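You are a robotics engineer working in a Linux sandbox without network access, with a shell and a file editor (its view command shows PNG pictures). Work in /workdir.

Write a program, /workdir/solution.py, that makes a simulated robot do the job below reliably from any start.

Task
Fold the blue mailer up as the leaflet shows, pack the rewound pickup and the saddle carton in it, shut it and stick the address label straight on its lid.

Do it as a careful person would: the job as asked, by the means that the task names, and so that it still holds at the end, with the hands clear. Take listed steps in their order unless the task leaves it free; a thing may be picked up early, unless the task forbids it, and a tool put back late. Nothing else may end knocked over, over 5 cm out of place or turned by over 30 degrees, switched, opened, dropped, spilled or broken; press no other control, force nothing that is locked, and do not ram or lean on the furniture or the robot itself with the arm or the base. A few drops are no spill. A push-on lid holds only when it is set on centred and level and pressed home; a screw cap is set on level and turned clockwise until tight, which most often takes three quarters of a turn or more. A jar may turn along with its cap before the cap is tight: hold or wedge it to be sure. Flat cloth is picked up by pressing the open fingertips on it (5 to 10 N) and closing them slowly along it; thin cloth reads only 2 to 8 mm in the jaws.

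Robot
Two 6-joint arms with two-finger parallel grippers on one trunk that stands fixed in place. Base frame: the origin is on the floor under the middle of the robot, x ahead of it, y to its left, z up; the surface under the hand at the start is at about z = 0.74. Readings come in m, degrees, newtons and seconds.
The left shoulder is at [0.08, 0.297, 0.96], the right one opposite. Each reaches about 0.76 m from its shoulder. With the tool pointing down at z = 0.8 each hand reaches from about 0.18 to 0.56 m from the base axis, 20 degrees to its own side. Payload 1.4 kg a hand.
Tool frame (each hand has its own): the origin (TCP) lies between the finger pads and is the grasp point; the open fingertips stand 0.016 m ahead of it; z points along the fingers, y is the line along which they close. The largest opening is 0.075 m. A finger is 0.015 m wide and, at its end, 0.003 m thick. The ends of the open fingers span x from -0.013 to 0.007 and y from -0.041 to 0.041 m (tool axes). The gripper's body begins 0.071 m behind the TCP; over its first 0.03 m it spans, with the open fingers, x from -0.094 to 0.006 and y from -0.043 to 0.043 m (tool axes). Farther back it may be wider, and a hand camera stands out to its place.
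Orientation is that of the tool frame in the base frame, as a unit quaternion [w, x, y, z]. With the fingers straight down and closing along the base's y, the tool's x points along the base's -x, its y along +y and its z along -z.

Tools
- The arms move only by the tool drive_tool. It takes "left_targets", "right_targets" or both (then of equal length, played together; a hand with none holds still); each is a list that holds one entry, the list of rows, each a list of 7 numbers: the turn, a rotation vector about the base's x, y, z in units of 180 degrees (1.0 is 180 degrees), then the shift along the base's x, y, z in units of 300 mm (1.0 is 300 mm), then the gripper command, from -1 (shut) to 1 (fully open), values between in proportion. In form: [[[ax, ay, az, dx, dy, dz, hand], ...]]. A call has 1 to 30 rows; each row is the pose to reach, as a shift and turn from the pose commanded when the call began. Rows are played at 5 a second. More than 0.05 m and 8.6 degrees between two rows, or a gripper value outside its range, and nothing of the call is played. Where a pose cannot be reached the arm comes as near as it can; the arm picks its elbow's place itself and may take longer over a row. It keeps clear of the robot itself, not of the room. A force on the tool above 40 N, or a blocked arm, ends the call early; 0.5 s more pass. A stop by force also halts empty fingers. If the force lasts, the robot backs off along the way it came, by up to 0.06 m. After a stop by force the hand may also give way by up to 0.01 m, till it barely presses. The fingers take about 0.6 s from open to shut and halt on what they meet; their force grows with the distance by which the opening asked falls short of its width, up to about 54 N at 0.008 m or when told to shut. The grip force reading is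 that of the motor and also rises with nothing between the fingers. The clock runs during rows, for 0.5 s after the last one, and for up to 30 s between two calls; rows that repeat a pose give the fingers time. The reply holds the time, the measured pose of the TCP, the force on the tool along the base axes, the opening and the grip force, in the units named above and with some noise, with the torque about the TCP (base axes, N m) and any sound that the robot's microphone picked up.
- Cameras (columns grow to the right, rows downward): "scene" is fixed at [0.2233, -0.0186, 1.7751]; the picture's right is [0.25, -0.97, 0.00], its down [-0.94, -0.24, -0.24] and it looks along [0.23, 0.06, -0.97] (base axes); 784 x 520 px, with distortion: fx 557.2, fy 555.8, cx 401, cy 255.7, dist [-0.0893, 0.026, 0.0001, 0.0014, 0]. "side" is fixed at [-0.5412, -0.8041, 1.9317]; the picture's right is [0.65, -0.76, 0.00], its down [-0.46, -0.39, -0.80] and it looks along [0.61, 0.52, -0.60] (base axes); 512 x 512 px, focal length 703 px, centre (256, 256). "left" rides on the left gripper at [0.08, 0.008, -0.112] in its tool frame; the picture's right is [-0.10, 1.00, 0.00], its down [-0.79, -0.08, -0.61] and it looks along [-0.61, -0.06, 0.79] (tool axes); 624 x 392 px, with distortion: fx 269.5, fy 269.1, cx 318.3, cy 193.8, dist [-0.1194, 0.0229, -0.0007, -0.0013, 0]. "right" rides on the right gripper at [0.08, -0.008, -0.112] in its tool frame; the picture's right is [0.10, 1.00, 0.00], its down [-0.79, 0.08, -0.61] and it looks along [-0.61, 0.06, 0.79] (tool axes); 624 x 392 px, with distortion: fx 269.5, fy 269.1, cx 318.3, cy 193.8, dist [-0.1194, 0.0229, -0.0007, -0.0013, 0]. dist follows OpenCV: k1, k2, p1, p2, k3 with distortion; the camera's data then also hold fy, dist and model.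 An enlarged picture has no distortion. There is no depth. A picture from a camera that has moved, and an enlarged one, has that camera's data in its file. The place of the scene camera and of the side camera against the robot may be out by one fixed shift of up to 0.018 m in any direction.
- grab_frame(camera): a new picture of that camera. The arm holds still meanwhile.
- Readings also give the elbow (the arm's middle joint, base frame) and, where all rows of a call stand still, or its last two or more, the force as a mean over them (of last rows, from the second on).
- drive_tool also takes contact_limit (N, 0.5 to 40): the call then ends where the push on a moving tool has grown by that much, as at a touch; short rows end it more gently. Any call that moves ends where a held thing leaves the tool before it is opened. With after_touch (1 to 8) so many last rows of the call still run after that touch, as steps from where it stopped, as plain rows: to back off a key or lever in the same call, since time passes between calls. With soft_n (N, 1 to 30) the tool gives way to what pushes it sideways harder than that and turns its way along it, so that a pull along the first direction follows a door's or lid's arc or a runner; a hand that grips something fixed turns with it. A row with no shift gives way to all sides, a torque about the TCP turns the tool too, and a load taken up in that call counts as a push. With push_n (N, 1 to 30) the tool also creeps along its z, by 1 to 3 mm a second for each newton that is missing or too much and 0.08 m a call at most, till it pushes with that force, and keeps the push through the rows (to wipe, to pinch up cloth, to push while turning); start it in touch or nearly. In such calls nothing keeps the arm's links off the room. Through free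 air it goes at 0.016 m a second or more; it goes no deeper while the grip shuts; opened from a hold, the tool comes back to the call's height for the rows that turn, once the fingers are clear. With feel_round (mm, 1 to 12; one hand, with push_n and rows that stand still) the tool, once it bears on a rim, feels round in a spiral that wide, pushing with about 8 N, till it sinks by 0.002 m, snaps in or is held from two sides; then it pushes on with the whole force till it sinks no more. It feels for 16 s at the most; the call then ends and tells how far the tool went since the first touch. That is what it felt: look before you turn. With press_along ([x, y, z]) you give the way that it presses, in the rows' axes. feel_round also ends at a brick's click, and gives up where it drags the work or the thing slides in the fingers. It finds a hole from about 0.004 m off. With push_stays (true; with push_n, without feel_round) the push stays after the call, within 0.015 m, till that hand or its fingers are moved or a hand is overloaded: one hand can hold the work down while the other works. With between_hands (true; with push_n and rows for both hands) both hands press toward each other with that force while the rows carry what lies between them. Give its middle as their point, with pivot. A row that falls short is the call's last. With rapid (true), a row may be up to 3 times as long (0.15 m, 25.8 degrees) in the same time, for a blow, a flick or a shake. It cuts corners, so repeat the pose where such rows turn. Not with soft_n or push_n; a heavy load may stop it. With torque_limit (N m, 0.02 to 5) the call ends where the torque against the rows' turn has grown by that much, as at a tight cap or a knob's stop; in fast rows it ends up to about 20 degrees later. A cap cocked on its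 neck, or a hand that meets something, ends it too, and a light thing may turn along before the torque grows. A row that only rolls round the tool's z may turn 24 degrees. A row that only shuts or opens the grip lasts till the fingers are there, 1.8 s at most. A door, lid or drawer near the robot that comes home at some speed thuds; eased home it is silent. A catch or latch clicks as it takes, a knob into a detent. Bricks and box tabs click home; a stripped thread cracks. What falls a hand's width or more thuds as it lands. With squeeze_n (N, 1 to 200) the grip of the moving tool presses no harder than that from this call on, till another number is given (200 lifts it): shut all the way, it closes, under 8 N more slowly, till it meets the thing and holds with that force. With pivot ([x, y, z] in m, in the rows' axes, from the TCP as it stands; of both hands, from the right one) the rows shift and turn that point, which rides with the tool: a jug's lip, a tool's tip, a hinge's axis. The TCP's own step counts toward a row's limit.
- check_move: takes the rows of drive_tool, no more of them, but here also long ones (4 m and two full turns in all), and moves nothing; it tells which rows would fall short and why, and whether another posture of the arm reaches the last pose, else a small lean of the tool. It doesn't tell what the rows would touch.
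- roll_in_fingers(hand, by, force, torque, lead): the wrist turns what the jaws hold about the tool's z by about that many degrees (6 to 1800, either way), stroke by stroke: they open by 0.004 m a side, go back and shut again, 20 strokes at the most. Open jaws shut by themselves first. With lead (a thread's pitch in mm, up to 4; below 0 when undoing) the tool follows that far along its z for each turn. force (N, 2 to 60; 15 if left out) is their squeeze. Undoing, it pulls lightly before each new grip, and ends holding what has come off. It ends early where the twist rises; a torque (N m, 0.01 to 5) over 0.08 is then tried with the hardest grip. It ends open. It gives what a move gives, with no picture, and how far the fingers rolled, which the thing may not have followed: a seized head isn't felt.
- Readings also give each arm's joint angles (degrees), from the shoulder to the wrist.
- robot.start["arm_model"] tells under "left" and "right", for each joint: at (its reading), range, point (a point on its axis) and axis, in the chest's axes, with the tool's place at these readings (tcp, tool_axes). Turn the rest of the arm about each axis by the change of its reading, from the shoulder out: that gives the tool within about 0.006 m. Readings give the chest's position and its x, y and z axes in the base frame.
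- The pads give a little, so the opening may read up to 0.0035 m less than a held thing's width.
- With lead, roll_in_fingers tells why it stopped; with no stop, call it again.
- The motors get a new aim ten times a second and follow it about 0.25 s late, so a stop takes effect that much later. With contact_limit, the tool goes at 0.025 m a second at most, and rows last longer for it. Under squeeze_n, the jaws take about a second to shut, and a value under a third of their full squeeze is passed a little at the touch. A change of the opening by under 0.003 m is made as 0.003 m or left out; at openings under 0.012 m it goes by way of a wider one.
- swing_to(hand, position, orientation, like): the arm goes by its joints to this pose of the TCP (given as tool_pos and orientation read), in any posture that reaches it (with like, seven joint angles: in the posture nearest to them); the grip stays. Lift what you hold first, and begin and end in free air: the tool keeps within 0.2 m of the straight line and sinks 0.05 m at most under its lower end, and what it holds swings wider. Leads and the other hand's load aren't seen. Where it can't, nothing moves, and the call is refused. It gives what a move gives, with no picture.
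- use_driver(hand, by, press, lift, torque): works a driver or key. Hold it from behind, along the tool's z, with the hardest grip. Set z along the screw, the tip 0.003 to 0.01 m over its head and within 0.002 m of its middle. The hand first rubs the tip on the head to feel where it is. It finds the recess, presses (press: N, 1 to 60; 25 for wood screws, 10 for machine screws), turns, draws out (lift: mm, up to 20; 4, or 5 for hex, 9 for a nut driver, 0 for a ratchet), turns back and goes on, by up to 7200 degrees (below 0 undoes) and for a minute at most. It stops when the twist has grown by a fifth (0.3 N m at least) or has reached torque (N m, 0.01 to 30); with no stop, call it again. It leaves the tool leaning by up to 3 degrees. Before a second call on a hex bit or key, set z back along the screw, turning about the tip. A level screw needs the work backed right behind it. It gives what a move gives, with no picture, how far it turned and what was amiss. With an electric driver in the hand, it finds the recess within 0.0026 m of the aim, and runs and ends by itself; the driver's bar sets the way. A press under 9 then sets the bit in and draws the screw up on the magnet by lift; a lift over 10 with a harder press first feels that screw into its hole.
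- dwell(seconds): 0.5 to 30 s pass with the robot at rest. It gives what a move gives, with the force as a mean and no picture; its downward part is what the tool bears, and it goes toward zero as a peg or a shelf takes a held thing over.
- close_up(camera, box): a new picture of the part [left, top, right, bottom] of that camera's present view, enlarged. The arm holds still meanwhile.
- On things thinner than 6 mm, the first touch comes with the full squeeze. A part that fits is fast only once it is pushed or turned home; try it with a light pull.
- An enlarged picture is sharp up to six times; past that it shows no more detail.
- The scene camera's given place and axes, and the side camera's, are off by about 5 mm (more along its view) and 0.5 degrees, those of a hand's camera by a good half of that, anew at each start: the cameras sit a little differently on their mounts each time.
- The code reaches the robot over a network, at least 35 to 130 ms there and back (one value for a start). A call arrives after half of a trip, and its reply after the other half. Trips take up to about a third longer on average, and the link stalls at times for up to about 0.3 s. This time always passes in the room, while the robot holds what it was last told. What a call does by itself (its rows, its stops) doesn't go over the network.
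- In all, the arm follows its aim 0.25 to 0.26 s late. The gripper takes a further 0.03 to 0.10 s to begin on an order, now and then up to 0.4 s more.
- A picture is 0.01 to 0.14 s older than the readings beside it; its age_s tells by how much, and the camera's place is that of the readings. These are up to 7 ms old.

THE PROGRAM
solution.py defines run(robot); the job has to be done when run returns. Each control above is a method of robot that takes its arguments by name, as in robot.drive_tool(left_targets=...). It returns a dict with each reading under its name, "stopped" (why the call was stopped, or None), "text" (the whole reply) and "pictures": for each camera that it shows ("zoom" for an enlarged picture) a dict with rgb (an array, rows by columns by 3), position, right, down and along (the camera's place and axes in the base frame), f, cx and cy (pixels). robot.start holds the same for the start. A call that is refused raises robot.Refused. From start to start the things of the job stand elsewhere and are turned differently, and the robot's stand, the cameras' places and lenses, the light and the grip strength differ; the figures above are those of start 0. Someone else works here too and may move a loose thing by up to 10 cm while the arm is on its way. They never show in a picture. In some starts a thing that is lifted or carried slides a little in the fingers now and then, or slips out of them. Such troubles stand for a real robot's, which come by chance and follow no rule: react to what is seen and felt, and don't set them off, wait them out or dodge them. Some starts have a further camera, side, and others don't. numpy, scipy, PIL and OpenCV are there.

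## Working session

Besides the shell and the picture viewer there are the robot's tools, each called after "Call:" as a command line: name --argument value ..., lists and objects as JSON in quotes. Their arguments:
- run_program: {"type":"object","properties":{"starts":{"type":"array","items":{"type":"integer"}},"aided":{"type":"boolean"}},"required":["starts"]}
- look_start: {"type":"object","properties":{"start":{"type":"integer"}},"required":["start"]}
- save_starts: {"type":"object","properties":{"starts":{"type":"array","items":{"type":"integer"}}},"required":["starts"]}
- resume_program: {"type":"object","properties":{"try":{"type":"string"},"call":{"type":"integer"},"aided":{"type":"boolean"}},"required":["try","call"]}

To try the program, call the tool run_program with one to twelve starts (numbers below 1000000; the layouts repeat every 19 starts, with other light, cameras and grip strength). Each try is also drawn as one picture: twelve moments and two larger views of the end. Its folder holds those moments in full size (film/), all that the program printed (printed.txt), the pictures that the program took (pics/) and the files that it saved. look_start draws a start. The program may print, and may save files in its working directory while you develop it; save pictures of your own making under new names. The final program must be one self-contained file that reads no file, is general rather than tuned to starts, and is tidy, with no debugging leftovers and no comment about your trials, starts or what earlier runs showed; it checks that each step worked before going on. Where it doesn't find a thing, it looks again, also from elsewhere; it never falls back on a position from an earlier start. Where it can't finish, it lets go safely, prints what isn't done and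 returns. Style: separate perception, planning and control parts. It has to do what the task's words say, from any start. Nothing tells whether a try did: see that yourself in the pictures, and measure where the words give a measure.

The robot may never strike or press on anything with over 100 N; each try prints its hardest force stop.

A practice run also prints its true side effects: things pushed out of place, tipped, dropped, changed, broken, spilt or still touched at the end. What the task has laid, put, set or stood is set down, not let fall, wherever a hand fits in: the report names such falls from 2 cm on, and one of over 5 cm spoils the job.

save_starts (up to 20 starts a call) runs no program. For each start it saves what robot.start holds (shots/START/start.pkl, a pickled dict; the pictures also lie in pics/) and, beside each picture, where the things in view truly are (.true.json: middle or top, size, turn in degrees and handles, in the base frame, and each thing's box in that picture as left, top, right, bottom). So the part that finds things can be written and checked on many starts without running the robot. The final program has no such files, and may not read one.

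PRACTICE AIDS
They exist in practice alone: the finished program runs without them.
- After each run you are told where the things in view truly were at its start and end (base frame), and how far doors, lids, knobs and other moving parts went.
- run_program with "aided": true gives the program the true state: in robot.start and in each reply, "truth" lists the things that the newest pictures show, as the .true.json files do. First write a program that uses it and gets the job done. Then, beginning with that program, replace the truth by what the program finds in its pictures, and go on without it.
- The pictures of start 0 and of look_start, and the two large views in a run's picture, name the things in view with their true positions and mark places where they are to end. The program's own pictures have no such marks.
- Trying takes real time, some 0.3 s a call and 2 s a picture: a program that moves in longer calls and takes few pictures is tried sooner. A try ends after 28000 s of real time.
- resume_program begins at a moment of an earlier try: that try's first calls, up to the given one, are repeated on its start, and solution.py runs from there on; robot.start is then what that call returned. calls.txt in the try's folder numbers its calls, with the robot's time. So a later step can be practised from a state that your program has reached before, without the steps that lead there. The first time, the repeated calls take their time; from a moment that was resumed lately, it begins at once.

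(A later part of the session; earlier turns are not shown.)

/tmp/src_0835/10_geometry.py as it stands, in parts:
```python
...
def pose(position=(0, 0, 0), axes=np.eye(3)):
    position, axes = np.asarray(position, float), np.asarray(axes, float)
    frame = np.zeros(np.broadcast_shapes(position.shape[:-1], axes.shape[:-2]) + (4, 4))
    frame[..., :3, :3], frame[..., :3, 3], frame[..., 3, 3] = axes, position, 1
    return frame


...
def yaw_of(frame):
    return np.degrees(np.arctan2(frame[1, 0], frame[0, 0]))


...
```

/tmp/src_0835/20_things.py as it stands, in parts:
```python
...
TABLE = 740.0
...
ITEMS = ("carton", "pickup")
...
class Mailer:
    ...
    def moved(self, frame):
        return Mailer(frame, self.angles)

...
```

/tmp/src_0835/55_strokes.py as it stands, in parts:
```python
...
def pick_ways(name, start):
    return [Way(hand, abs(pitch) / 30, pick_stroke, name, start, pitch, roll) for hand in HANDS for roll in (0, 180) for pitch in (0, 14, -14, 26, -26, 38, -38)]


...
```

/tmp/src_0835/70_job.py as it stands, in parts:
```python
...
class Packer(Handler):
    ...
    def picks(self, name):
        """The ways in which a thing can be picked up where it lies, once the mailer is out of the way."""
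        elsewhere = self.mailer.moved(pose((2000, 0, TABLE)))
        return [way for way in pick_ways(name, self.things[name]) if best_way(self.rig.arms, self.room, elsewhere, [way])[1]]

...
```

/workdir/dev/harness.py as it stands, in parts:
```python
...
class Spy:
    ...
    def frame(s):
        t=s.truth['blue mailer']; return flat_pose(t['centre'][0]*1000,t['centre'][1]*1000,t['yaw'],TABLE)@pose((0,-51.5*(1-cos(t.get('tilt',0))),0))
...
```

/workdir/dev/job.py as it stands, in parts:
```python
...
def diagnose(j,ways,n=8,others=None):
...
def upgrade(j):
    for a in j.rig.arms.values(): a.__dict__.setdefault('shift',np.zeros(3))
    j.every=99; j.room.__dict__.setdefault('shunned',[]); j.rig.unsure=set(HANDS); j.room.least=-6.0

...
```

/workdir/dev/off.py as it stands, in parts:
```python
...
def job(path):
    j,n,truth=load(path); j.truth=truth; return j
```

```bash
cd /workdir; sed -n '/===== roll_sides/,$p' runs/115_start78/log.txt | cut -c1-220
```

```text
===== roll_sides
cost inf
l ['left', -1] 13 7=lw:-12b74 8=lw:-19b104 9=lw:-18b74 10=lw:-14b74
WAY right strokes[] (347,86,-83)->(380,120,-100) 23@-18c3 23@-23c-3 23@-29c-8 23@-34c-14
[267] seen r d[0,0,1]y0 front=82 back=80
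[268] 4/4 r[31,-57,44] e[1,0,1] F[1,-1,1] o2.4 M[0,1]y-1t0 
[269] 4/4 r[-19,-22,45] e[-2,4,2] F[6,-5,0] o2.4 M[-6,4]y-0t1 
[270] 4/4 r[45,-62,80] e[-1,1,-2] F[-2,1,0] o44.3 M[-6,4]y-0t0 
[271] seen r d[-5,4,0]y-0 front=81 back=78
CK 271 271
WAY right edge_hold_stroke['front',(30,-93),42,22,-1,12] (385,125,-100) 22@5c-1
[273] seen r d[1,0,0]y-0 front=83 back=77
[274] 4/4 r[29,-52,46] e[-1,-2,4] F[2,-1,1] o2.4 M[-3,-3]y-1t1 front=91/92
[275] 1/1 r[32,-52,43] e[2,-2,0] F[-1,-1,12] o2.4 M[-2,-2]y0t0 
WAY left stand_stroke['left',-1] (385,124,-100) 58@-156c-73 60@-157c-73 62@-157c-73
[277] seen l d[1,-4,-4]y0 front=91 back=75
[279] 2/2 l[-190,-1,14] e[-1,-1,-2] F[-1,0,-2] o0.0 M[1,1]y-0t7 ro=6/1 lo=0/18
[282] 8/8 l[-36,0,59] e[-1,0,1] F[1,-1,3] o0.0 M[0,6]y-1t0 lt=64/90 lo=90/92 li=35/1
[284] 3/3 l[-132,-1,95] e[2,-1,2] F[1,-1,0] o0.0 M[0,6]y-1t0 lt=35/42 lo=51/50 li=17/1
[285] seen l d[1,5,3]y-0 front=92 back=74 lo=46!51 lt=52!35 li=1!17
CK 285 285
cost 5.1
WAY left strokes[] (386,122,-100)->(400,140,-110) 22@-178c180 22@178c175 22@173c170
[289] seen l d[-5,1,-1]y-0 front=84 back=76 lo=48 lt=54!35 li=1!17
[290] 4/4 l[-31,-54,44] e[-1,-2,1] F[0,-2,1] o2.4 M[3,-1]y-0t0 lt=35/54 li=17/1
[291] 3/3 l[-56,-32,44] e[-2,5,0] F[1,-4,2] o2.4 M[2,6]y-1t1 lt=35/54 li=17/1
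[292] 4/4 l[-45,-59,79] e[1,-3,-2] F[1,0,-2] o43.8 M[2,6]y-1t0 front=82/84 lt=35/54 li=17/1
[293] seen l d[-1,6,-1]y-0 front=84 back=75 lo=49 lt=53!35 li=1!17
CK 293 293
WAY right lid_hold_stroke['right',-74,1,75,88] (406,139,-110) 74@1c-7
[295] seen r d[2,-2,-1]y-1 front=82 back=73 lo=47 lt=52!35 li=1!17
[296] 4/4 r[58,58,106] e[-1,3,2] F[-1,1,0] o2.2 M[-4,3]y0t0 back=87/88 lt=35/52 li=17/1
[297] 2/2 r[59,58,105] e[0,3,0] F[-1,2,4] o2.2 M[-5,3]y0t0 lt=35/52 li=17/1
WAY left roll_stroke['left',-1] (404,138,-111) 62@-157c-73 61@-145c-64 49@-122c-66 40@-90c-90
[299] seen l d[0,4,0]y-0 front=80 back=87 lo=48 lt=50!35 li=1!17
[300] 2/2 l[-127,-2,64] e[-1,-2,-3] F[-3,2,-1] o20.8 M[-2,0]y0t0 lt=35/50 li=18/1
  !![301] stopped in row 28 (left hand): the held thing left the tool; the commanded pose is now the measured one ['stopped in row 28 (left hand): the held thing left the tool; the commanded pose is now the measured one'
[303] 9/9 l[-82,2,33] e[-2,2,5] F[0,-2,1] o9.3 M[-3,1]y-1t0 lt=69/90 lo=90/90 li=111/90
[329] 2/2 l[-78,-3,84] e[1,-3,-4] F[0,0,-1] o39.7 M[-2,1]y0t0 lt=73/50 lo=90/54 li=106/58
[330] seen l d[-2,0,0]y0 front=83 back=87 lo=89 lt=89?7!73 li=66?8!106
CK 330 330
cost 3.9
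WAY right lid_hold_stroke['right',-74,1,87,88] (408,138,-111) 74@0c-5
[334] seen r d[0,2,0]y-1 front=81 back=87 lo=87 lt=90!73 li=69?7!106
[335] 4/4 r[60,56,106] e[1,1,1] F[1,1,0] o2.2 M[0,1]y1t0 lt=73/90 li=106/69
[336] 2/2 r[60,56,104] e[1,1,-1] F[1,-1,6] o2.2 M[0,1]y1t0 lt=73/90 li=106/69
WAY left roll_stroke['left',-1] (410,137,-111) 64@-146c-63 55@-142c-67 49@-122c-66 40@-90c-90
[339] seen l d[-2,-1,-2]y1 front=83 back=87 lo=88 lt=92!73 li=68?6!106
[340] 2/2 l[-76,-1,66] e[-1,-1,-2] F[-2,1,-1] o52.6 M[1,1]y-0t0 lt=73/92 li=106/68
[341] 8/8 l[-80,-4,28] e[0,-4,-1] F[1,0,0] o9.0 M[1,1]y-0t0 lt=72/92 li=108/90
  !![356] stopped in row 8 (left hand): the arm was blocked; the commanded pose is now the measured one ['stopped in row 8 (left hand): the arm was blocked; the commanded pose is now the measured one']
[365] 2/2 l[-78,-13,77] e[1,-13,-11] F[1,-1,-2] o40.3 M[0,0]y-0t0 lt=75/50 lo=90/54 li=104/58
[366] seen l d[2,-1,3]y1 front=82 back=87 lo=88 lt=91?9!75 li=66?11!104
CK 366 366
cost 3.9
WAY left strokes[] (408,138,-110)->(400,120,-100) 23@-161c177 23@-156c-178 23@-151c-173
[372] seen l d[-1,0,-2]y-0 front=85 back=87 lo=88 lt=92!75 li=64!104
[373] 4/4 l[-30,-56,44] e[0,2,1] F[-1,1,2] o2.6 M[1,0]y-0t0 lt=75/92 li=104/64
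[374] 3/3 l[2,-63,45] e[1,0,-1] F[-1,1,0] o2.6 M[3,-1]y-0t1 lt=75/92 li=104/64
[375] 4/4 l[-46,-63,78] e[0,-2,-3] F[1,-1,-1] o44.2 M[3,-2]y-0t0 lt=75/92 li=104/64
[376] seen l d[0,-1,-2]y-1 front=84 back=87 lo=88 lt=92!75 li=64!104
CK 376 376
WAY right lid_hold_stroke['right',-74,1,87,88] (399,120,-101) 74@0c-6
[378] seen r d[1,-1,0]y-1 front=80 back=86 lo=86 lt=92!75 li=65!104
[379] 4/4 r[59,57,107] e[0,2,2] F[0,1,1] o2.2 M[0,1]y0t0 lt=75/92 li=104/65
[380] 2/2 r[60,57,105] e[1,2,1] F[0,0,4] o2.2 M[0,1]y0t0 lt=75/92 li=104/65
WAY left roll_stroke['left',-1] (398,119,-101) 64@-146c-63 55@-142c-67 43@-133c-73 30@-90c-90
[382] seen l d[0,0,-2]y1 front=83 back=87 lo=88 lt=92!75 li=64!104
[383] 2/2 l[-75,0,67] e[0,0,-1] F[-1,1,-1] o53.1 M[0,1]y-0t0 lt=75/92 li=104/64
[384] 8/8 l[-79,-1,28] e[1,-1,0] F[0,3,-2] o9.8 M[0,0]y-0t0 lt=73/92 li=107/90
[409] 2/2 l[-79,-1,85] e[0,-1,-3] F[-2,-1,-4] o40.2 M[0,0]y-0t0 lt=43/50 lo=52/54 li=66/58
[410] seen l d[0,1,2]y-1 front=81 back=87 lo=52 lt=48?6!43 li=62?6!66
CK 410 410
cost 4.2
WAY right strokes[] (399,119,-101)->(420,160,-100) 24@-21c3 24@-20c4
[414] seen r d[0,0,1]y-1 front=82 back=81 lo=39 lt=58 li=68
[415] 4/4 r[31,-57,44] e[1,1,2] F[-1,1,2] o2.4 M[-1,0]y-1t0 
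[416] 3/3 r[-16,-42,45] e[-3,3,2] F[3,-1,-1] o2.4 M[-5,4]y-1t1 
[417] 4/4 r[46,-62,77] e[0,1,-4] F[4,-2,-1] o44.3 M[-5,5]y-1t0 
[418] seen r d[-3,6,0]y-1 front=81 back=80 lo=35 lt=59 li=69
CK 418 418
WAY right lid_hold_stroke['right',-74,1,80,88] (426,162,-101) 74@0c-4
[420] seen r d[2,0,-2]y-0 front=81 back=78 lo=34 lt=55 li=65
[421] 4/4 r[59,59,106] e[0,4,2] F[-1,2,0] o2.2 M[-3,4]y0t0 back=88/88
[422] 2/2 r[60,59,105] e[1,4,0] F[-2,2,4] o2.2 M[-3,5]y0t1 
WAY left roll_stroke['left',-1] (426,160,-101) 61@-168c-81 62@-157c-73 49@-122c-66 40@-90c-90
[424] seen l d[-2,3,1]y0 front=81 back=87 lo=49 lt=50!44 li=62!67
[425] 2/2 l[-101,-1,55] e[-1,-1,-2] F[-2,1,0] o53.0 M[-1,1]y0t1 lt=43/50
[426] 8/8 l[-82,-3,28] e[-2,-3,0] F[-1,-3,0] o10.1 M[-1,1]y0t1 front=81/86 lt=66/90 lo=90/90 li=113/90
[453] 2/2 l[-80,-3,85] e[0,-3,-3] F[1,0,-1] o40.2 M[0,1]y0t0 front=81/86 lt=43/50 lo=52/54 li=68/58
[454] seen l d[-3,-1,-1]y0 front=81 back=88 lo=52 lt=46?6 li=66
CK 454 454
  File "solution.py", line 2898, in do
    print('=====',name); getattr(j,name)(); checkpoint(j,j.rig,name); marks.append(f'{name}:{j.rig.robot.n}')
                         ~~~~~~~~~~~~~~~^^
  File "solution.py", line 2605, in roll_sides
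    self.achieve(f"latch the {side} wall", lambda: f"{side} inner" in self.fast, functools.partial(self.roll_side, side))
    ~~~~~~~~~~~~^^^^^^^^^^^^^^^^^^^^^^^^^^^^^^^^^^^^^^^^^^^^^^^^^^^^^^^^^^^^^^^^^^^^^^^^^^^^^^^^^^^^^^^^^^^^^^^^^^^^^^^^^
  File "solution.py", line 2458, in achieve
    raise Trouble(f"could not {aim}")
<run_path>.Trouble: could not latch the left wall

CK fail 454
```

```bash
cd /workdir; sed -n '/===== pack/,$p' runs/115_start90/log.txt | cut -c1-220; sed -n '1,/===== raise/p' runs/115_start90/log.txt | cut -c1-200
```

```text
===== pack
cost 2.2
transfer carton left (-14, 0)
WAY left transfer_stroke['carton',-14,0] (399,81,-80) 14@-100c-100 22@-130c176
[341] spot carton left True [496.9 231. ] 0 d [-3.1 -1.5] true [504, 229, 748] 0 t0
WAY left pick_stroke['carton',-14,0] (399,81,-80) 14@-100c-100
[342] 4/4 l[-131,124,9] e[0,0,2] F[0,-1,1] o37.0 M[-1,1]y-0t0 
[343] 1/1 l[-132,122,24] e[-2,-2,-4] F[0,0,-1] o37.0 M[-1,1]y-0t0 
[344] 4/4 l[-131,122,57] e[-1,-2,-5] F[0,0,-2] o72.0 M[-1,1]y-0t0 
Trying again to pack the carton: the carton was not where it had been.
[348] seen s d[-1,1,1]y1 
cost inf
  File "solution.py", line 2883, in way_for
    return Final.way_for(s,*steps,**k)
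           ~~~~~~~~~~~~~^^^^^^^^^^^^^^
  File "solution.py", line 2343, in way_for
    goal = place_for(self.rig.arms, self.room, self.mailer, steps, together)
  File "solution.py", line 1903, in place_for
    state = needs[-1][0][1][-1].mailer
            ~~~~~~~~~^^^
IndexError: list index out of range

CK fail 348
===== get_ready
survey 185.0 290.0 feeder[462, -361]-70/[436, -348, 777] -69 t0 carton[467, 207]12/[446, 203, 748] 12 t0 pickup[233, 167]172/[215, 170, 748] -7 t0
cal [0.7 1.5] 13
survey 165.0 287.5 feeder[432, -347]-69/[436, -348, 777] -69 t0 carton[443, 206]12/[446, 203, 748] 12 t0 pickup[216, 169]171/[215, 170, 748] -7 t0
CK get_ready 40
===== clear_table
WAY left transfer_stroke['pickup',-14,180] (232,-53,-108) 14@99c-81 14@-162c18
transfer pickup left (-14, 180)
[42] spot pickup left True [211.1 172.3] 170 d [-4.4  3. ] true [215, 170, 748] -7 t0
WAY left pick_stroke['pickup',-14,180] (232,-53,-108) 14@98c-82
[43] 4/4 l[-207,-90,6] e[0,0,0] F[0,0,1] o18.2 M[0,0]y-0t0 
[44] 1/1 l[-207,-91,25] e[0,-1,-3] F[0,0,-2] o18.2 M[0,0]y-0t0 
[46] 3/3 l[-381,240,4] e[-1,-1,-1] F[1,-4,0] o18.2 M[0,0]y-0t0 
[47] 1/1 l[-380,240,2] e[0,-1,-4] F[0,2,-2] o22.6 M[0,0]y-0t0 
[48] 2/2 l[-381,241,78] e[-1,-1,-3] F[-2,5,0] o22.6 M[0,0]y-0t0 
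moved pickup -> [580.  232.5] -90 False
CK 48 48
WAY left transfer_stroke['carton',0,0] (232,-53,-108) 0@-180c-60 0@-180c-72
transfer carton left (0, 0)
[50] spot carton left True [440.5 204.5] 12 d [-2.2 -1.5] true [446, 203, 748] 12 t0
WAY left pick_stroke['carton',0,0] (232,-53,-108) 0@-180c-60
[51] 4/4 l[-309,119,8] e[0,1,2] F[-1,-1,2] o42.9 M[0,0]y-0t0 
[52] 1/1 l[-309,115,22] e[0,-3,-6] F[1,-1,-2] o42.9 M[0,0]y-0t0 
[54] 3/3 l[-355,166,8] e[0,1,3] F[0,1,0] o42.9 M[0,0]y-0t0 
[55] 1/1 l[-354,166,7] e[1,0,1] F[0,2,0] o47.8 M[0,0]y-0t0 
[56] 2/2 l[-354,164,76] e[1,-1,-5] F[1,-1,-1] o47.8 M[0,0]y-0t0 
moved carton -> [500.  232.5] 0 False
CK 56 56
CK clear_table 56
===== raise_walls
```

```bash
cd /workdir; cat > /tmp/a.py <<'E'
import sys
sys.path.insert(0,'/workdir/dev')
from off import *
j=job('115_start90/ck_fail.pkl'); upgrade(j)
for n,f in j.things.items(): print(n,f[:3,3],yaw_of(f))
print(j.mailer.frame[:3,3],yaw_of(j.mailer.frame))
for n in ITEMS: print(n,len(j.picks(n)))
j.mailer=j.mailer.moved(pose((2000,0,TABLE)))
diagnose(j,pick_ways('carton',j.things['carton']),6)
diagnose(j,pick_ways('pickup',j.things['pickup']),6)
E
python3 /tmp/a.py; ls runs/115_start90/pics | tail -5; ls runs/115_start78/pics | tail -22; sed -n 240,290p src/55_strokes.py
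```

```text
leaflet [564.5 -89.  740. ] -88.0
feeder [ 432.  -347.3  740. ] -69.0
carton [745.8 309.8 740. ] -1.5000000000000002
pickup [580.  232.5 740. ] -90.00000000000001
[399.2  81.8 740.9] -78.85114163075926
carton 0
pickup 10
l ['carton', 0, 0] 5 0=j3:-90 1=j3:-90 2=j3:-90 3=j3:-90 4=j3:-90
l ['carton', 0, 180] 5 0=j5:-90 1=j5:-90 2=j5:-90 3=j5:-90 4=j5:-90
r ['carton', 0, 0] 5 0=j3:-90 1=j3:-90 2=j3:-90 3=j3:-90 4=j3:-90
r ['carton', 0, 180] 5 0=j5:-90 1=j5:-90 2=j5:-90 3=j5:-90 4=j5:-90
l ['carton', 14, 0] 5 0=j3:-90 1=j3:-90 2=j3:-90 3=j3:-90 4=j3:-90
l ['carton', -14, 0] 5 0=j2:-90 1=j2:-90 2=j2:-90 3=j2:-90 4=j2:-90
l ['pickup', 0, 0] 5 3.6
l ['pickup', 0, 180] 5 0.2
l ['pickup', -14, 0] 5 0.3
l ['pickup', 14, 180] 5 0.9
l ['pickup', -14, 180] 5 0.0
l ['pickup', -26, 0] 5 0.1
389_scene.png
390_scene.json
390_scene.png
391_zoom.json
391_zoom.png
411_left.json
411_left.png
417_left.json
417_left.png
421_left.json
421_left.png
424_right.json
424_right.png
428_left.json
428_left.png
457_left.json
457_left.png
462_right.json
462_right.png
466_right.json
466_right.png
468_right.json
468_right.png
472_left.json
472_left.png
504_left.json
504_left.png
    state = mailer.folded({name: max(angle, mailer.angles[name]) for name, angle in angles.items()})
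    attitudes = np.array([grip_axes(outer, 90 - lean, s * slant, sign) for slant in range(-40, 11, 10)])
    stop = push_stop(state, panel, (PANELS[panel].hinge[0] + s * reach, 0), 0, gap, OUTER, sign if panel == inner else -sign, opening,
                     ("table", outer, top, inner), attitudes, speed=speed, ignore=(outer, top, inner, *ears) if panel == outer else ())
    stop.force = mailer.direction(-s * inward, 0, up)
    return stop


def stand_stroke(mailer, side, sign):
    """Get a finger under a side flap while the mailer is tilted, lift it until its outer wall stands, and bend its top crease."""
    stop = functools.partial(flap_stop, mailer, side, sign, "inner")
    take = [stop(75, 18, 0, 56, gap=25), stop(40, 18, 0, 58, gap=9)]
    there = [stop(40, wall, hem, 60, 0, inward, up) for wall, hem, inward, up in (
        (24, 12, 0.5, 1), (42, 10, 1, 1), (62, 10, 1, 0.5), (80, 10, 1.5, 0), (92, 25, 4, -1), (92, 50, 3, -2), (92, 72, 1.5, -2.5), (92, 90, 0, -2.5))]
    back = [stop(40, wall, hem, 60, gap=gap, speed=60) for wall, hem, gap in ((86, 66, 0), (70, 52, 0), (50, 42, 12))]
    return take, there, back


def tilting(hold, side):
    """The stop of a hand that holds the mailer as at another, but with one side of it lifted off the table."""
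    edge = hold.mailer.frame @ pose((-SIDE[side] * HALF_WIDTH, 0, 0))
    return Stop(edge @ pose(5 * Z, turn(Y, -SIDE[side] * 8)) @ inverse(edge) @ hold.pose, hold.mailer, 0, 0.5 * Z, speed=30)


def roll_stroke(mailer, side, sign):
    """Back a side flap's outer wall with one finger, curl the flap over the ears with the other, and pinch it home."""
    outer, top, inner = side_creases(side)
    stop = functools.partial(flap_stop, mailer.folded({wall: max(mailer.angles[wall], 86) for wall in EARS}), side, sign)
    if mailer.angles[top] + mailer.angles[inner] < 75:
        take = [stop("inner", 24, 0, 0, 60, 20, gap=14), stop("inner", 24, 0, 0, 60, 20)]
        lift = [stop("inner", 24, 68, 55, 60, 30, 1, -0.5), stop("inner", 24, 84, 68, 56, 38, 1.5, -1)]
    else:
        take = [stop("outer", 44, 0, 0, 60, 54, gap=14), stop("outer", 44, 0, 0, 60, 54)]
        lift = [stop("outer", 44, 72, 0, 60, 46, 2.5)]
    curl = [stop("outer", *row) for row in ((38, 90, 80, 48, 40, 2, -2), (38, 90, 92, 32, 44, 2, -3), (36, 90, 104, 16, 48, 2, -3),
                                            (33, 90, 122, 0, 44, 0, -3), (28, 90, 145, 0, 31, -1, -2), (27, 90, 165, 0, 20, 0, 0),
                                            (27, 90, 180, 0, 10, 0, 1))]
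    curl[-1].peak = -LATCH_FORCES[2] * Z
    leave = [stop("outer", 25, 90, 180, 0, 40, gap=15).above(height) for height in (0, 62)]
    leave[1].mailer = leave[1].mailer.folded({outer: 54, top: 50, inner: 58})
    return take, lift + curl, leave


def lid_hold_stroke(mailer, side, slant, sign, first, last):
    """Grip the lid across a flat wing, the fingers slanting so that their heel stays clear of the tuck, and turn the back wall by it."""
    def hold(back, gripped):
        angles = {"back": gripped, "lid": max(mailer.angles["lid"], 0)}
        return edge_hold_stroke(mailer.folded({"back": back}), "lid", angles, (SIDE[side] * 59, 155), 70, slant, sign, 5)

    gripped = min(first + 15, last)
    return hold(first, gripped)[0], hold(gripped, gripped)[1] + hold(last, last)[1], hold(last, last)[2]
```

```bash
cd /workdir; ls runs/115_start90/pics | sort -n | tail -8; cd runs/115_start90/pics; G=0.7 python3 /workdir/dev/mont.py /tmp/m90.png 2 784 $(ls *.png | sort -n | tail -4); cd /workdir; sed -n 1,140p src/40_perception.py
```

```text
383_left.json
383_left.png
389_scene.json
389_scene.png
390_scene.json
390_scene.png
391_zoom.json
391_zoom.png
# ======================================================================================
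# Perception: pictures, the flat blank, calibration
# ======================================================================================

WORK_AREA = np.array([400, -50, TABLE])


class View:
    """A picture with the camera that took it."""

    def __init__(self, picture):
        self.rgb = np.asarray(picture["rgb"])
        left, _, right = np.linalg.svd(np.c_[picture["right"], picture["down"], picture["along"]])
        self.given = pose(1000 * np.asarray(picture["position"]), left @ right)
        self.frame = self.given
        self.focal = np.array([picture["f"], picture.get("fy", picture["f"])], float)
        self.centre = np.array([picture["cx"], picture["cy"]], float) - 0.5
        self.dist = np.array(picture.get("dist", np.zeros(5)), float)
        self.size = np.array(self.rgb.shape[1::-1])
        self.hand = self.motor = None
        self.arms = np.zeros((0, 4))
        self.smooth = cv2.GaussianBlur(self.rgb.astype(np.float32), (0, 0), 0.8) + 6
        self.blue = (self.smooth[..., 2] - self.smooth[..., 0]) / (self.smooth[..., 2] + self.smooth[..., 0])

    def colours(self):
        """Which pixels show each of the colours that matter, judged against the table's own colour."""
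        rows, columns = np.nonzero(self.blue[::8, ::8] < -0.15)
        nearest = np.argsort(np.linalg.norm(self.on_level(8 * np.c_[columns, rows], TABLE) - WORK_AREA, axis=1))[:400]
        table = np.median(self.smooth[8 * rows[nearest], 8 * columns[nearest]], 0) if len(rows) > 9 else (140, 105, 68)
        red, green, blue = np.moveaxis(np.log(self.smooth / table), -1, 0)
        green, blue = green - red, blue - red
        colours = {"table": (np.abs(green) < 0.07) & (np.abs(blue) < 0.2) & (red > -0.65),
                   "blue": green > 0.5,
                   "white": (red > 0.05) & (blue > 0.4) & (green < 0.5),
                   "dark": (green < 0.5) & ((red < -0.75) | ((red < -0.3) & (blue > 0.35))),
                   "yellow": (green > 0.03) & (blue < -0.33)}
        colours |= {"print": colours["dark"] | colours["yellow"], "paper": (blue > 0.4) & ~colours["dark"],
                    "ground": colours["table"] | colours["blue"]}
        free = ~hidden_by(self.arms, self.frame[:3, 3], self.rays(np.mgrid[:self.size[1]:4, :self.size[0]:4][::-1].reshape(2, -1).T), 2000)
        free = cv2.resize(free.reshape(-(-self.size[1] // 4), -1).astype(np.float32), tuple(self.size))
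        return {name: mask * free for name, mask in colours.items()}

    def project(self, points, frame=None):
        """Pixels of points in the room; those far outside the lens's field come out off the picture."""
        frame = self.frame if frame is None else frame
        local = (np.asarray(points, float) - frame[:3, 3]) @ frame[:3, :3]
        depth = np.maximum(local[..., 2], 1.0)
        x, y = local[..., 0] / depth, local[..., 1] / depth
        r2 = np.minimum(x * x + y * y, 3.2)
        k1, k2, p1, p2, k3 = self.dist
        radial = 1 + k1 * r2 + k2 * r2 ** 2 + k3 * r2 ** 3
        near = r2 < 3.2
        bent = np.stack([x * radial + near * (2 * p1 * x * y + p2 * (r2 + 2 * x * x)),
                         y * radial + near * (p1 * (r2 + 2 * y * y) + 2 * p2 * x * y)], -1)
        return bent * self.focal + self.centre

    def rays(self, pixels):
        if not len(pixels):
            return np.zeros((0, 3))
        matrix = np.array([[self.focal[0], 0, self.centre[0]], [0, self.focal[1], self.centre[1]], [0, 0, 1]])
        stop = (cv2.TERM_CRITERIA_COUNT, 20, 0)
        flat = cv2.undistortPointsIter(np.asarray(pixels, float).reshape(-1, 1, 2), matrix, self.dist, None, None, stop)
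        return unit(np.c_[flat[:, 0], np.ones(len(flat))] @ self.frame[:3, :3].T)

    def on_level(self, pixels, height):
        rays = self.rays(pixels)
        return self.frame[:3, 3] + rays * ((height - self.frame[2, 3]) / rays[:, 2:])

    def shows(self, points, margin=0):
        pixels = self.project(points)
        return ((pixels >= margin) & (pixels < self.size - margin)).all(-1)

    def top_view(self, image, plane, reach, step):
        """The image laid onto a plane: rows along its Y, columns along its X, from -reach to reach."""
        line = np.arange(-reach, reach + 0.1 * step, step)
        grid = np.stack([*np.meshgrid(line, line), np.zeros((len(line),) * 2)], -1)
        return sample(image, self.project(apply(plane, grid)))


def sample(image, pixels):
    pixels = np.clip(pixels, -9, 9999).astype(np.float32)
    return cv2.remap(image, pixels[..., 0], pixels[..., 1], cv2.INTER_LINEAR,
                     borderMode=cv2.BORDER_CONSTANT, borderValue=(np.nan,) * 4)


def hidden_by(spheres, eye, rays, depths):
    """Which rays pass through one of the spheres (x, y, z, radius) before they end."""
    along = rays @ (spheres[:, :3] - eye).T
    beside = ((spheres[:, :3] - eye) ** 2).sum(1) - along ** 2
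    return ((beside < (spheres[:, 3] + 0.012 * along) ** 2) & (along > 1.2 * spheres[:, 3]) & (along < np.reshape(depths, (-1, 1)) + spheres[:, 3])).any(1)


def outline_marks(step):
    """Points along the panels' edges: (panel, point in the flat blank, outward direction, is it a cut edge)."""
    marks = []
    flat = Mailer(np.eye(4))
    for name, panel in PANELS.items():
        for a, b in zip(panel.outline, np.roll(panel.outline, -1, 0)):
            length = np.linalg.norm(b - a)
            if length < 6:
                continue
            along = (b - a) / length
            outward = np.array([along[1], -along[0], 0])
            count = max(1, int((length - 4) / step))
            for s in 2 + (np.arange(count) + 0.5) * (length - 4) / count:
                point = np.array([*(a + along * s), CARD / 2])
                marks.append((name, point, outward, flat.distances(point[None] + 4 * outward)[0] > 2))
    return marks


BLANK_EDGE = np.array([(point, outward) for _, point, outward, cut in outline_marks(5) if cut])


def box_corners(size, middle=(0, 0, 0)):
    return np.array(list(itertools.product((-0.5, 0.5), repeat=3))) * size + middle


def card_figure(mailer):
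    """A figure is a list of (colour, corner points) that describes a thing as it stands on the table."""
    frames = mailer.moved(np.eye(4)).panel_frames()
    return [("blue", apply(frames[name], np.c_[panel.outline, np.full(len(panel.outline), CARD)])) for name, panel in PANELS.items()]


def label_figure(frame):
    return [("white", apply(frame, box_corners(SIZES["label"])))]


FIGURES = {
    "blank": card_figure(Mailer(np.eye(4))),
    "pickup": [("dark", box_corners(SIZES["pickup"], (0, 0, 8)))],
    "carton": [("print", box_corners(SIZES["carton"], (0, 0, 8.5))), ("yellow", box_corners((60, 14, 0), (0, 0, 17)))],
    "feeder": [("dark", box_corners(SIZES["feeder"], (0, 0, 37.5))), *label_figure(pose(LABEL_ON_FEEDER))],
    "leaflet": [("paper", box_corners((430, 50, 0), (0, 25, 0)) @ turn(X, LEAFLET_SLOPE).T)],
}


def search_figure(view, figure, near, reach, yaws, step=3.0):
    """The pose on the table at which a thing's colours best match a picture, and the share that matches."""
    eye, near = view.frame[:3, 3], np.asarray(near)[:2]
```

View /tmp/m90.png

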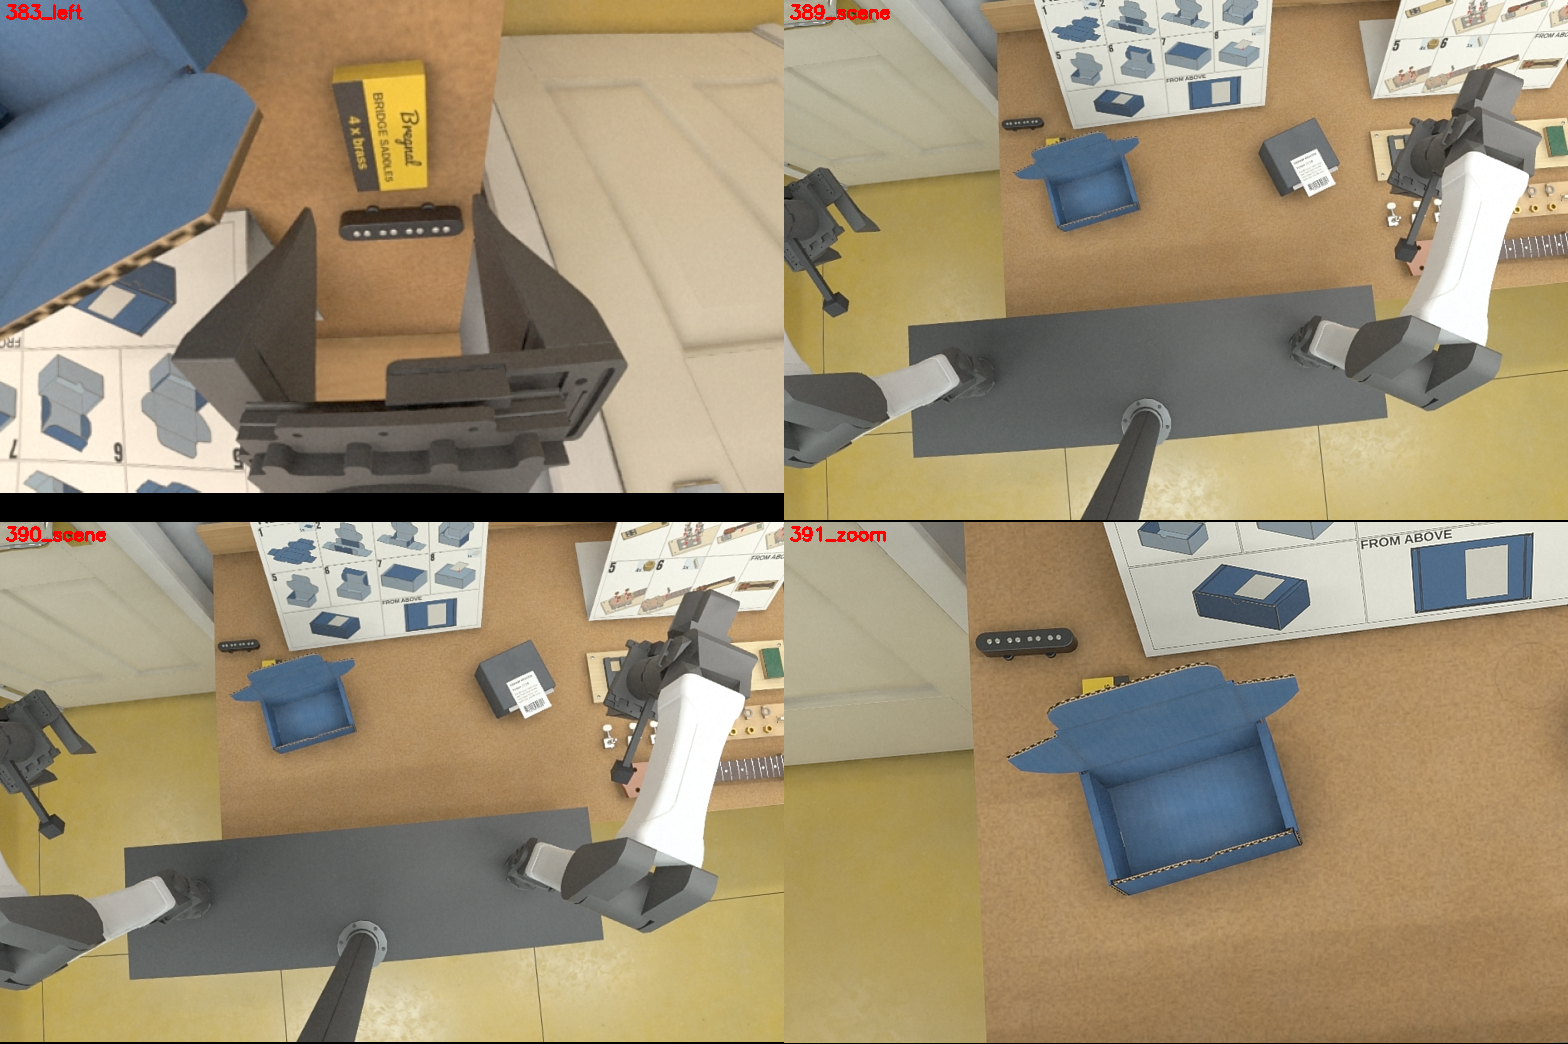

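```bash
cd /workdir; sed -n 140,185p src/40_perception.py; cat src/60_control.py
```

```text
    eye, near = view.frame[:3, 3], np.asarray(near)[:2]

    def shadow(points, yaw):
        rays = apply(flat_pose(*near, yaw, TABLE), points) - eye
        return (eye + rays * (TABLE - eye[2]) / rays[:, 2:])[:, :2] - near

    shadows = [[shadow(points, yaw) for _, points in figure] for yaw in yaws]
    half = int(max(np.abs(part).max() for parts in shadows for part in parts) / step + 14 / step) + 1
    reach = step * int(reach / step)
    names = sorted({colour for colour, _ in figure})
    *seen, ground = (np.nan_to_num(view.top_view(view.colours[colour], pose((*near, TABLE)), reach + half * step, step))
                     for colour in names + ["table" if names in (["blue"], ["paper"]) else "ground"])
    evidence = [image - ground for image in seen] + [ground - np.max(seen, 0)]
    best = (-np.inf, None)
    for yaw, parts in zip(yaws, shadows):
        paint = np.zeros((2 * half + 1,) * 2, np.uint8)
        for (colour, _), part in zip(figure, parts):
            corners = np.round((part / step + half) * 16).astype(np.int32)
            cv2.fillConvexPoly(paint, cv2.convexHull(corners), names.index(colour) + 1, shift=4)
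        paint[(cv2.dilate(paint, np.ones((2 * int(9 / step) + 1,) * 2)) > 0) & (paint == 0)] = len(evidence)
        scores = sum(cv2.matchTemplate(image, (paint == i + 1).astype(np.float32), cv2.TM_CCORR) for i, image in enumerate(evidence))
        _, score, _, (column, row) = cv2.minMaxLoc(scores / np.count_nonzero(paint))
        if score > best[0]:
            best = (score, flat_pose(near[0] + column * step - reach, near[1] + row * step - reach, yaw, TABLE))
    return best[1], best[0]


def find_figure(view, figure, near, reach, yaws):
    """Search for a thing, then settle its pose finely; None if nothing in the picture is like it."""
    frame, score = search_figure(view, figure, near, reach, yaws)
    for reach, yaws, step in ((21, np.arange(-8, 9, 2), 1.5), (4, np.arange(-2, 2.1, 0.5), 0.7)):
        frame, score = search_figure(view, figure, frame[:2, 3], reach, yaw_of(frame) + yaws, step)
    return frame if score > 0.4 else None


def read_label(view, expected):
    """How the label is off an expected pose, within its plane; None if it is not near there."""
    level = copy.copy(view)
    level.colours, level.frame = view.colours, pose(TABLE * Z) @ inverse(expected) @ view.frame
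    found = find_figure(level, label_figure(np.eye(4)), (0, 0), 9, np.arange(-12, 13, 4))
    return None if found is None else pose(-TABLE * Z) @ found


def table_edges(view):
    """How near to the robot (x) and how far to the left (y) the table is seen to reach."""
    line = np.arange(-600, 601, 2.5)
# ======================================================================================
# Control
# ======================================================================================

HARDEST_PUSH = 8.5


class Rig:
    """Drives the arms along true fingertip poses and takes calibrated pictures."""

    def __init__(self, robot):
        self.robot = robot
        self.reply = start = robot.start
        self.arms = {hand: Arm(hand, start["arm_model"][hand], start["chest position"]) for hand in HANDS}
        self.calibration = Calibration(self.arms)
        self.lenses = {name: View(picture) for name, picture in start["pictures"].items()}
        self.mounts = {hand: inverse(self.read_tip(hand)) @ self.lenses[hand].given for hand in HANDS}
        self.command = {hand: self.read_tip(hand) for hand in HANDS}
        self.grip = dict.fromkeys(HANDS, FULL_OPENING)
        self.unsure = set()
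        self.clicks = 0

    def read_tip(self, hand):
        w, x, y, z = self.reply[f"{hand}_orientation"]
        axes = Rotation.from_quat([x, y, z, w]).as_matrix()
        return pose(1000 * np.array(self.reply[f"{hand}_tool_pos"]) + self.arms[hand].shift, axes) @ TIP_IN_TOOL

    def calibrate(self, blank):
        blank = self.calibration.solve(blank)
        self.command = {hand: pose(arm.shift) @ self.command[hand] for hand, arm in self.arms.items()}
        return blank

    def tip(self, hand):
        """Where the fingertips truly are."""
        arm = self.arms[hand]
        return arm.forward(arm.true_joints(arm.solve(self.read_tip(hand))[0]))

    def short_of(self, hand, stop):
        return np.linalg.norm((self.tip(hand) - stop.pose)[:3, 3])

    def opening(self, hand):
        return 1000 * self.reply[f"{hand}_opening"]

    def balls(self, hand):
        return self.arms[hand].balls(self.arms[hand].solve(self.tip(hand))[0][None], self.opening(hand))

    def claims(self, hand):
        """The spheres that the other arm has to keep clear of: where this one is, and where it is told to be."""
        arm = self.arms[hand]
        return np.concatenate([self.balls(hand), arm.balls(arm.solve(self.command[hand])[0][None], self.opening(hand))])

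    def commanded(self, hand, stop):
        """The pose to command so that the fingertips truly come to a stop's pose and press with its force."""
        arm = self.arms[hand]
        q, slack = arm.solve(stop.pose)
        if slack < -12:
            raise Setback(f"a pose is out of the {hand} arm's reach")
        return arm.forward(arm.aim(q, stop.force))

    def follow(self, hand, stops, hold=1, **options):
        """Move a hand through some stops and keep it at the last for some rows; gives False if the robot cut the move short."""
        poses = np.array([self.command[hand]] + [self.commanded(hand, stop) for stop in stops])
        grips = np.array([self.grip[hand]] + [stop.opening for stop in stops])
        steps = np.array([stop.speed for stop in stops]) / 5
        durations = [np.linalg.norm(np.diff(poses[:, :3, 3], axis=0), axis=1) / np.minimum(steps, 42),
                     np.linalg.norm(turn_between(poses[:-1], poses[1:]), axis=1) / np.minimum(steps * 0.6, 7.5),
                     np.abs(np.diff(grips)) / (2 * steps)]
        clock = np.r_[0, np.cumsum(1e-6 + np.max(durations, 0))]
        times = np.r_[np.linspace(0, clock[-1], int(np.ceil(clock[-1])) + 1)[1:], [clock[-1]] * hold]
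        places = np.interp(times, clock, np.arange(len(clock)))
        legs = np.minimum(places.astype(int), len(stops) - 1)
        rows = [(blend(*poses[leg:leg + 2], place - leg), grip) for leg, place, grip in zip(legs, places, np.interp(times, clock, grips))]
        nudges = 0
        while rows:
            played, why = self.send(hand, rows[:30], **options)
            rows = rows[played:]
            if "out of reach" in why and "at its end" not in why and nudges < 6:
                nudges, away = nudges + 1, self.arms[hand].mirror * Y if "other arm" in why else X
                rows = [(pose((3 + nudges) * max(1 - i / 10, 0) * away) @ tip, grip) for i, (tip, grip) in enumerate(rows)]
            elif why and "left the tool" not in why:
                return False
            if why:
                rows = self.lead_in(hand, *rows[0]) + rows[1:]
        return True

    def push(self, hand, stops, holding=None):
        """Follow stops that press on the card; where the fingers lag, press harder until they get there. Gives the last lag.

        If the other hand holds the card at a stop, it takes up the push, the stops go along as far as it gives,
        and the fingers are also kept from straying sideways."""
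        def given(stop):
            return self.tip(other) @ inverse(held) @ stop.pose if holding else stop.pose

        arm, other, more, aside = self.arms[hand], OTHER[hand], 0.0, np.zeros(3)
        held = self.tip(other)
        for stop in stops:
            way, q = unit(stop.force if stop.toward is None else stop.toward), arm.solve(stop.pose)[0]
            give, planned = (arm.forward(q + arm.lead(q, way)) - stop.pose)[:3, 3] @ way, stop.force @ way
            for _ in range(4):
                more, aside = np.clip(more, -planned, HARDEST_PUSH - planned), np.clip(aside - aside @ way * way, -8, 8)
                if holding:
                    self.follow(other, [Stop(holding.pose, stop.mailer, 0, holding.force - stop.force * (1, 1, 0), speed=150)], hold=0)
                self.follow(hand, [Stop(pose(aside) @ given(stop), stop.mailer, stop.opening, stop.force + more * way, speed=stop.speed)], hold=0)
                error = (given(stop) - self.tip(hand))[:3, 3]
                lag, hardest = error @ way, planned + more > HARDEST_PUSH - 0.1
                astray = (error - lag * way) * bool(holding)
                more, aside = more + 0.9 * lag / give, aside + 0.7 * astray
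                if (lag < 3 or hardest) and (planned or np.linalg.norm(astray) < 2.5):
                    break
        return lag

    def lead_in(self, hand, tip, grip):
        """Rows from the present command to another that is near."""
        return [(blend(self.command[hand], tip, share), grip) for share in (0.25, 0.5, 0.75, 1)]

    def send(self, hand, rows, **options):
        """Play (pose, opening) rows; gives how many were played and, if not all, why."""
        before = self.command[hand]
        start, tools = before @ inverse(TIP_IN_TOOL), np.array([tip for tip, _ in rows]) @ inverse(TIP_IN_TOOL)
        targets = np.c_[turn_between(start, tools) / 180, (tools - start)[:, :3, 3] / 300, [2 * grip / FULL_OPENING - 1 for _, grip in rows]]
        self.reply = self.robot.drive_tool(**{f"{hand}_targets": [targets.tolist()]}, **options)
        self.clicks += "click" in self.reply["text"]
        short = re.search(r"out of reach.*?row (\d+)(.*?)(?:short by ([\d.]+) m|$)", self.reply["text"], re.M)
        why = self.reply["stopped"] or (short[0] if short else "")
        row = re.search(r"row (\d+)", why)
        last = min(int(row[1]), len(rows)) - 1 if row else len(rows) - 1
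        self.command[hand], self.grip[hand] = rows[last]
        if self.reply["stopped"]:
            self.take_readings(renew=OTHER[hand] if "left the tool" in why else None)
        elif short:
            before = rows[last - 1][0] if last else before
            step = np.linalg.norm((self.command[hand] - before)[:3, 3]) + 1e-6
            self.command[hand] = blend(self.command[hand], before, min(1000 * float(short[3] or 0) / step, 1))
            self.unsure.add(hand)
        return last + (not why), why

    def take_readings(self, renew):
        """After a stop both arms are told to stay where they are; one of them may have its push renewed."""
        pushing, self.command = self.command, {hand: self.read_tip(hand) for hand in HANDS}
        self.unsure = set(HANDS)
        if renew and np.linalg.norm((pushing[renew] - self.command[renew])[:3, 3]) > 8:
            self.send(renew, self.lead_in(renew, pushing[renew], self.grip[renew]))

    def settle(self, hand):
        """After a stop or a row that fell short it is not known just where a hand is told to be; in free air, tell it anew."""
        if hand in self.unsure:
            tip = self.read_tip(hand)
            with contextlib.suppress(self.robot.Refused):
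                self.reply = self.robot.swing_to(hand=hand, position=self.reply[f"{hand}_tool_pos"], like=self.reply[f"{hand}_joint angles"],
                                                 orientation=self.reply[f"{hand}_orientation"])
            self.command[hand] = tip
            self.unsure.remove(hand)

    def wait(self, seconds):
        self.reply = self.robot.dwell(seconds=seconds)

    def look(self, camera, around=None, radius=None):
        """A picture, enlarged to a ball round a point if one is given. An arm that is nearly straight takes a while to stop swinging."""
        if camera in HANDS and self.arms[camera].solve(self.read_tip(camera))[0][2] < np.radians(45):
            self.wait(3)
        if around is None:
            self.reply = self.reply | self.robot.grab_frame(camera=camera)
            return self.placed(View(self.reply["pictures"][camera]), camera)
        lens = self.lenses[camera]
        frame = self.camera_frame(camera)
        half = radius * lens.focal[0] / np.linalg.norm(around - frame[:3, 3]) * lens.size / lens.size[1]
        half = np.clip(half, lens.size / 12, lens.size / 2 - 1)
        middle = np.clip(lens.project(around, frame), half, lens.size - half)
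        self.reply = self.reply | self.robot.close_up(camera=camera, box=[int(v) for v in (*middle - half, *middle + half)])
        return self.placed(View(self.reply["pictures"]["zoom"]), camera)

    def camera_frame(self, camera):
        mount = small_motion(self.calibration.mounts.get(camera, np.zeros(6)))
        return (self.tip(camera) @ self.mounts[camera] if camera in HANDS else self.lenses[camera].given) @ mount

    def placed(self, view, camera):
        if camera in HANDS:
            arm = self.arms[camera]
            view.hand, view.mount = camera, self.mounts[camera]
            view.motor = arm.solve(self.read_tip(camera))[0]
            view.sag = arm.sag(view.motor)
        view.frame = self.camera_frame(camera)
        view.arms = np.concatenate([np.c_[self.balls(hand)[0], BALL_RADII] for hand in HANDS])
        return view
```

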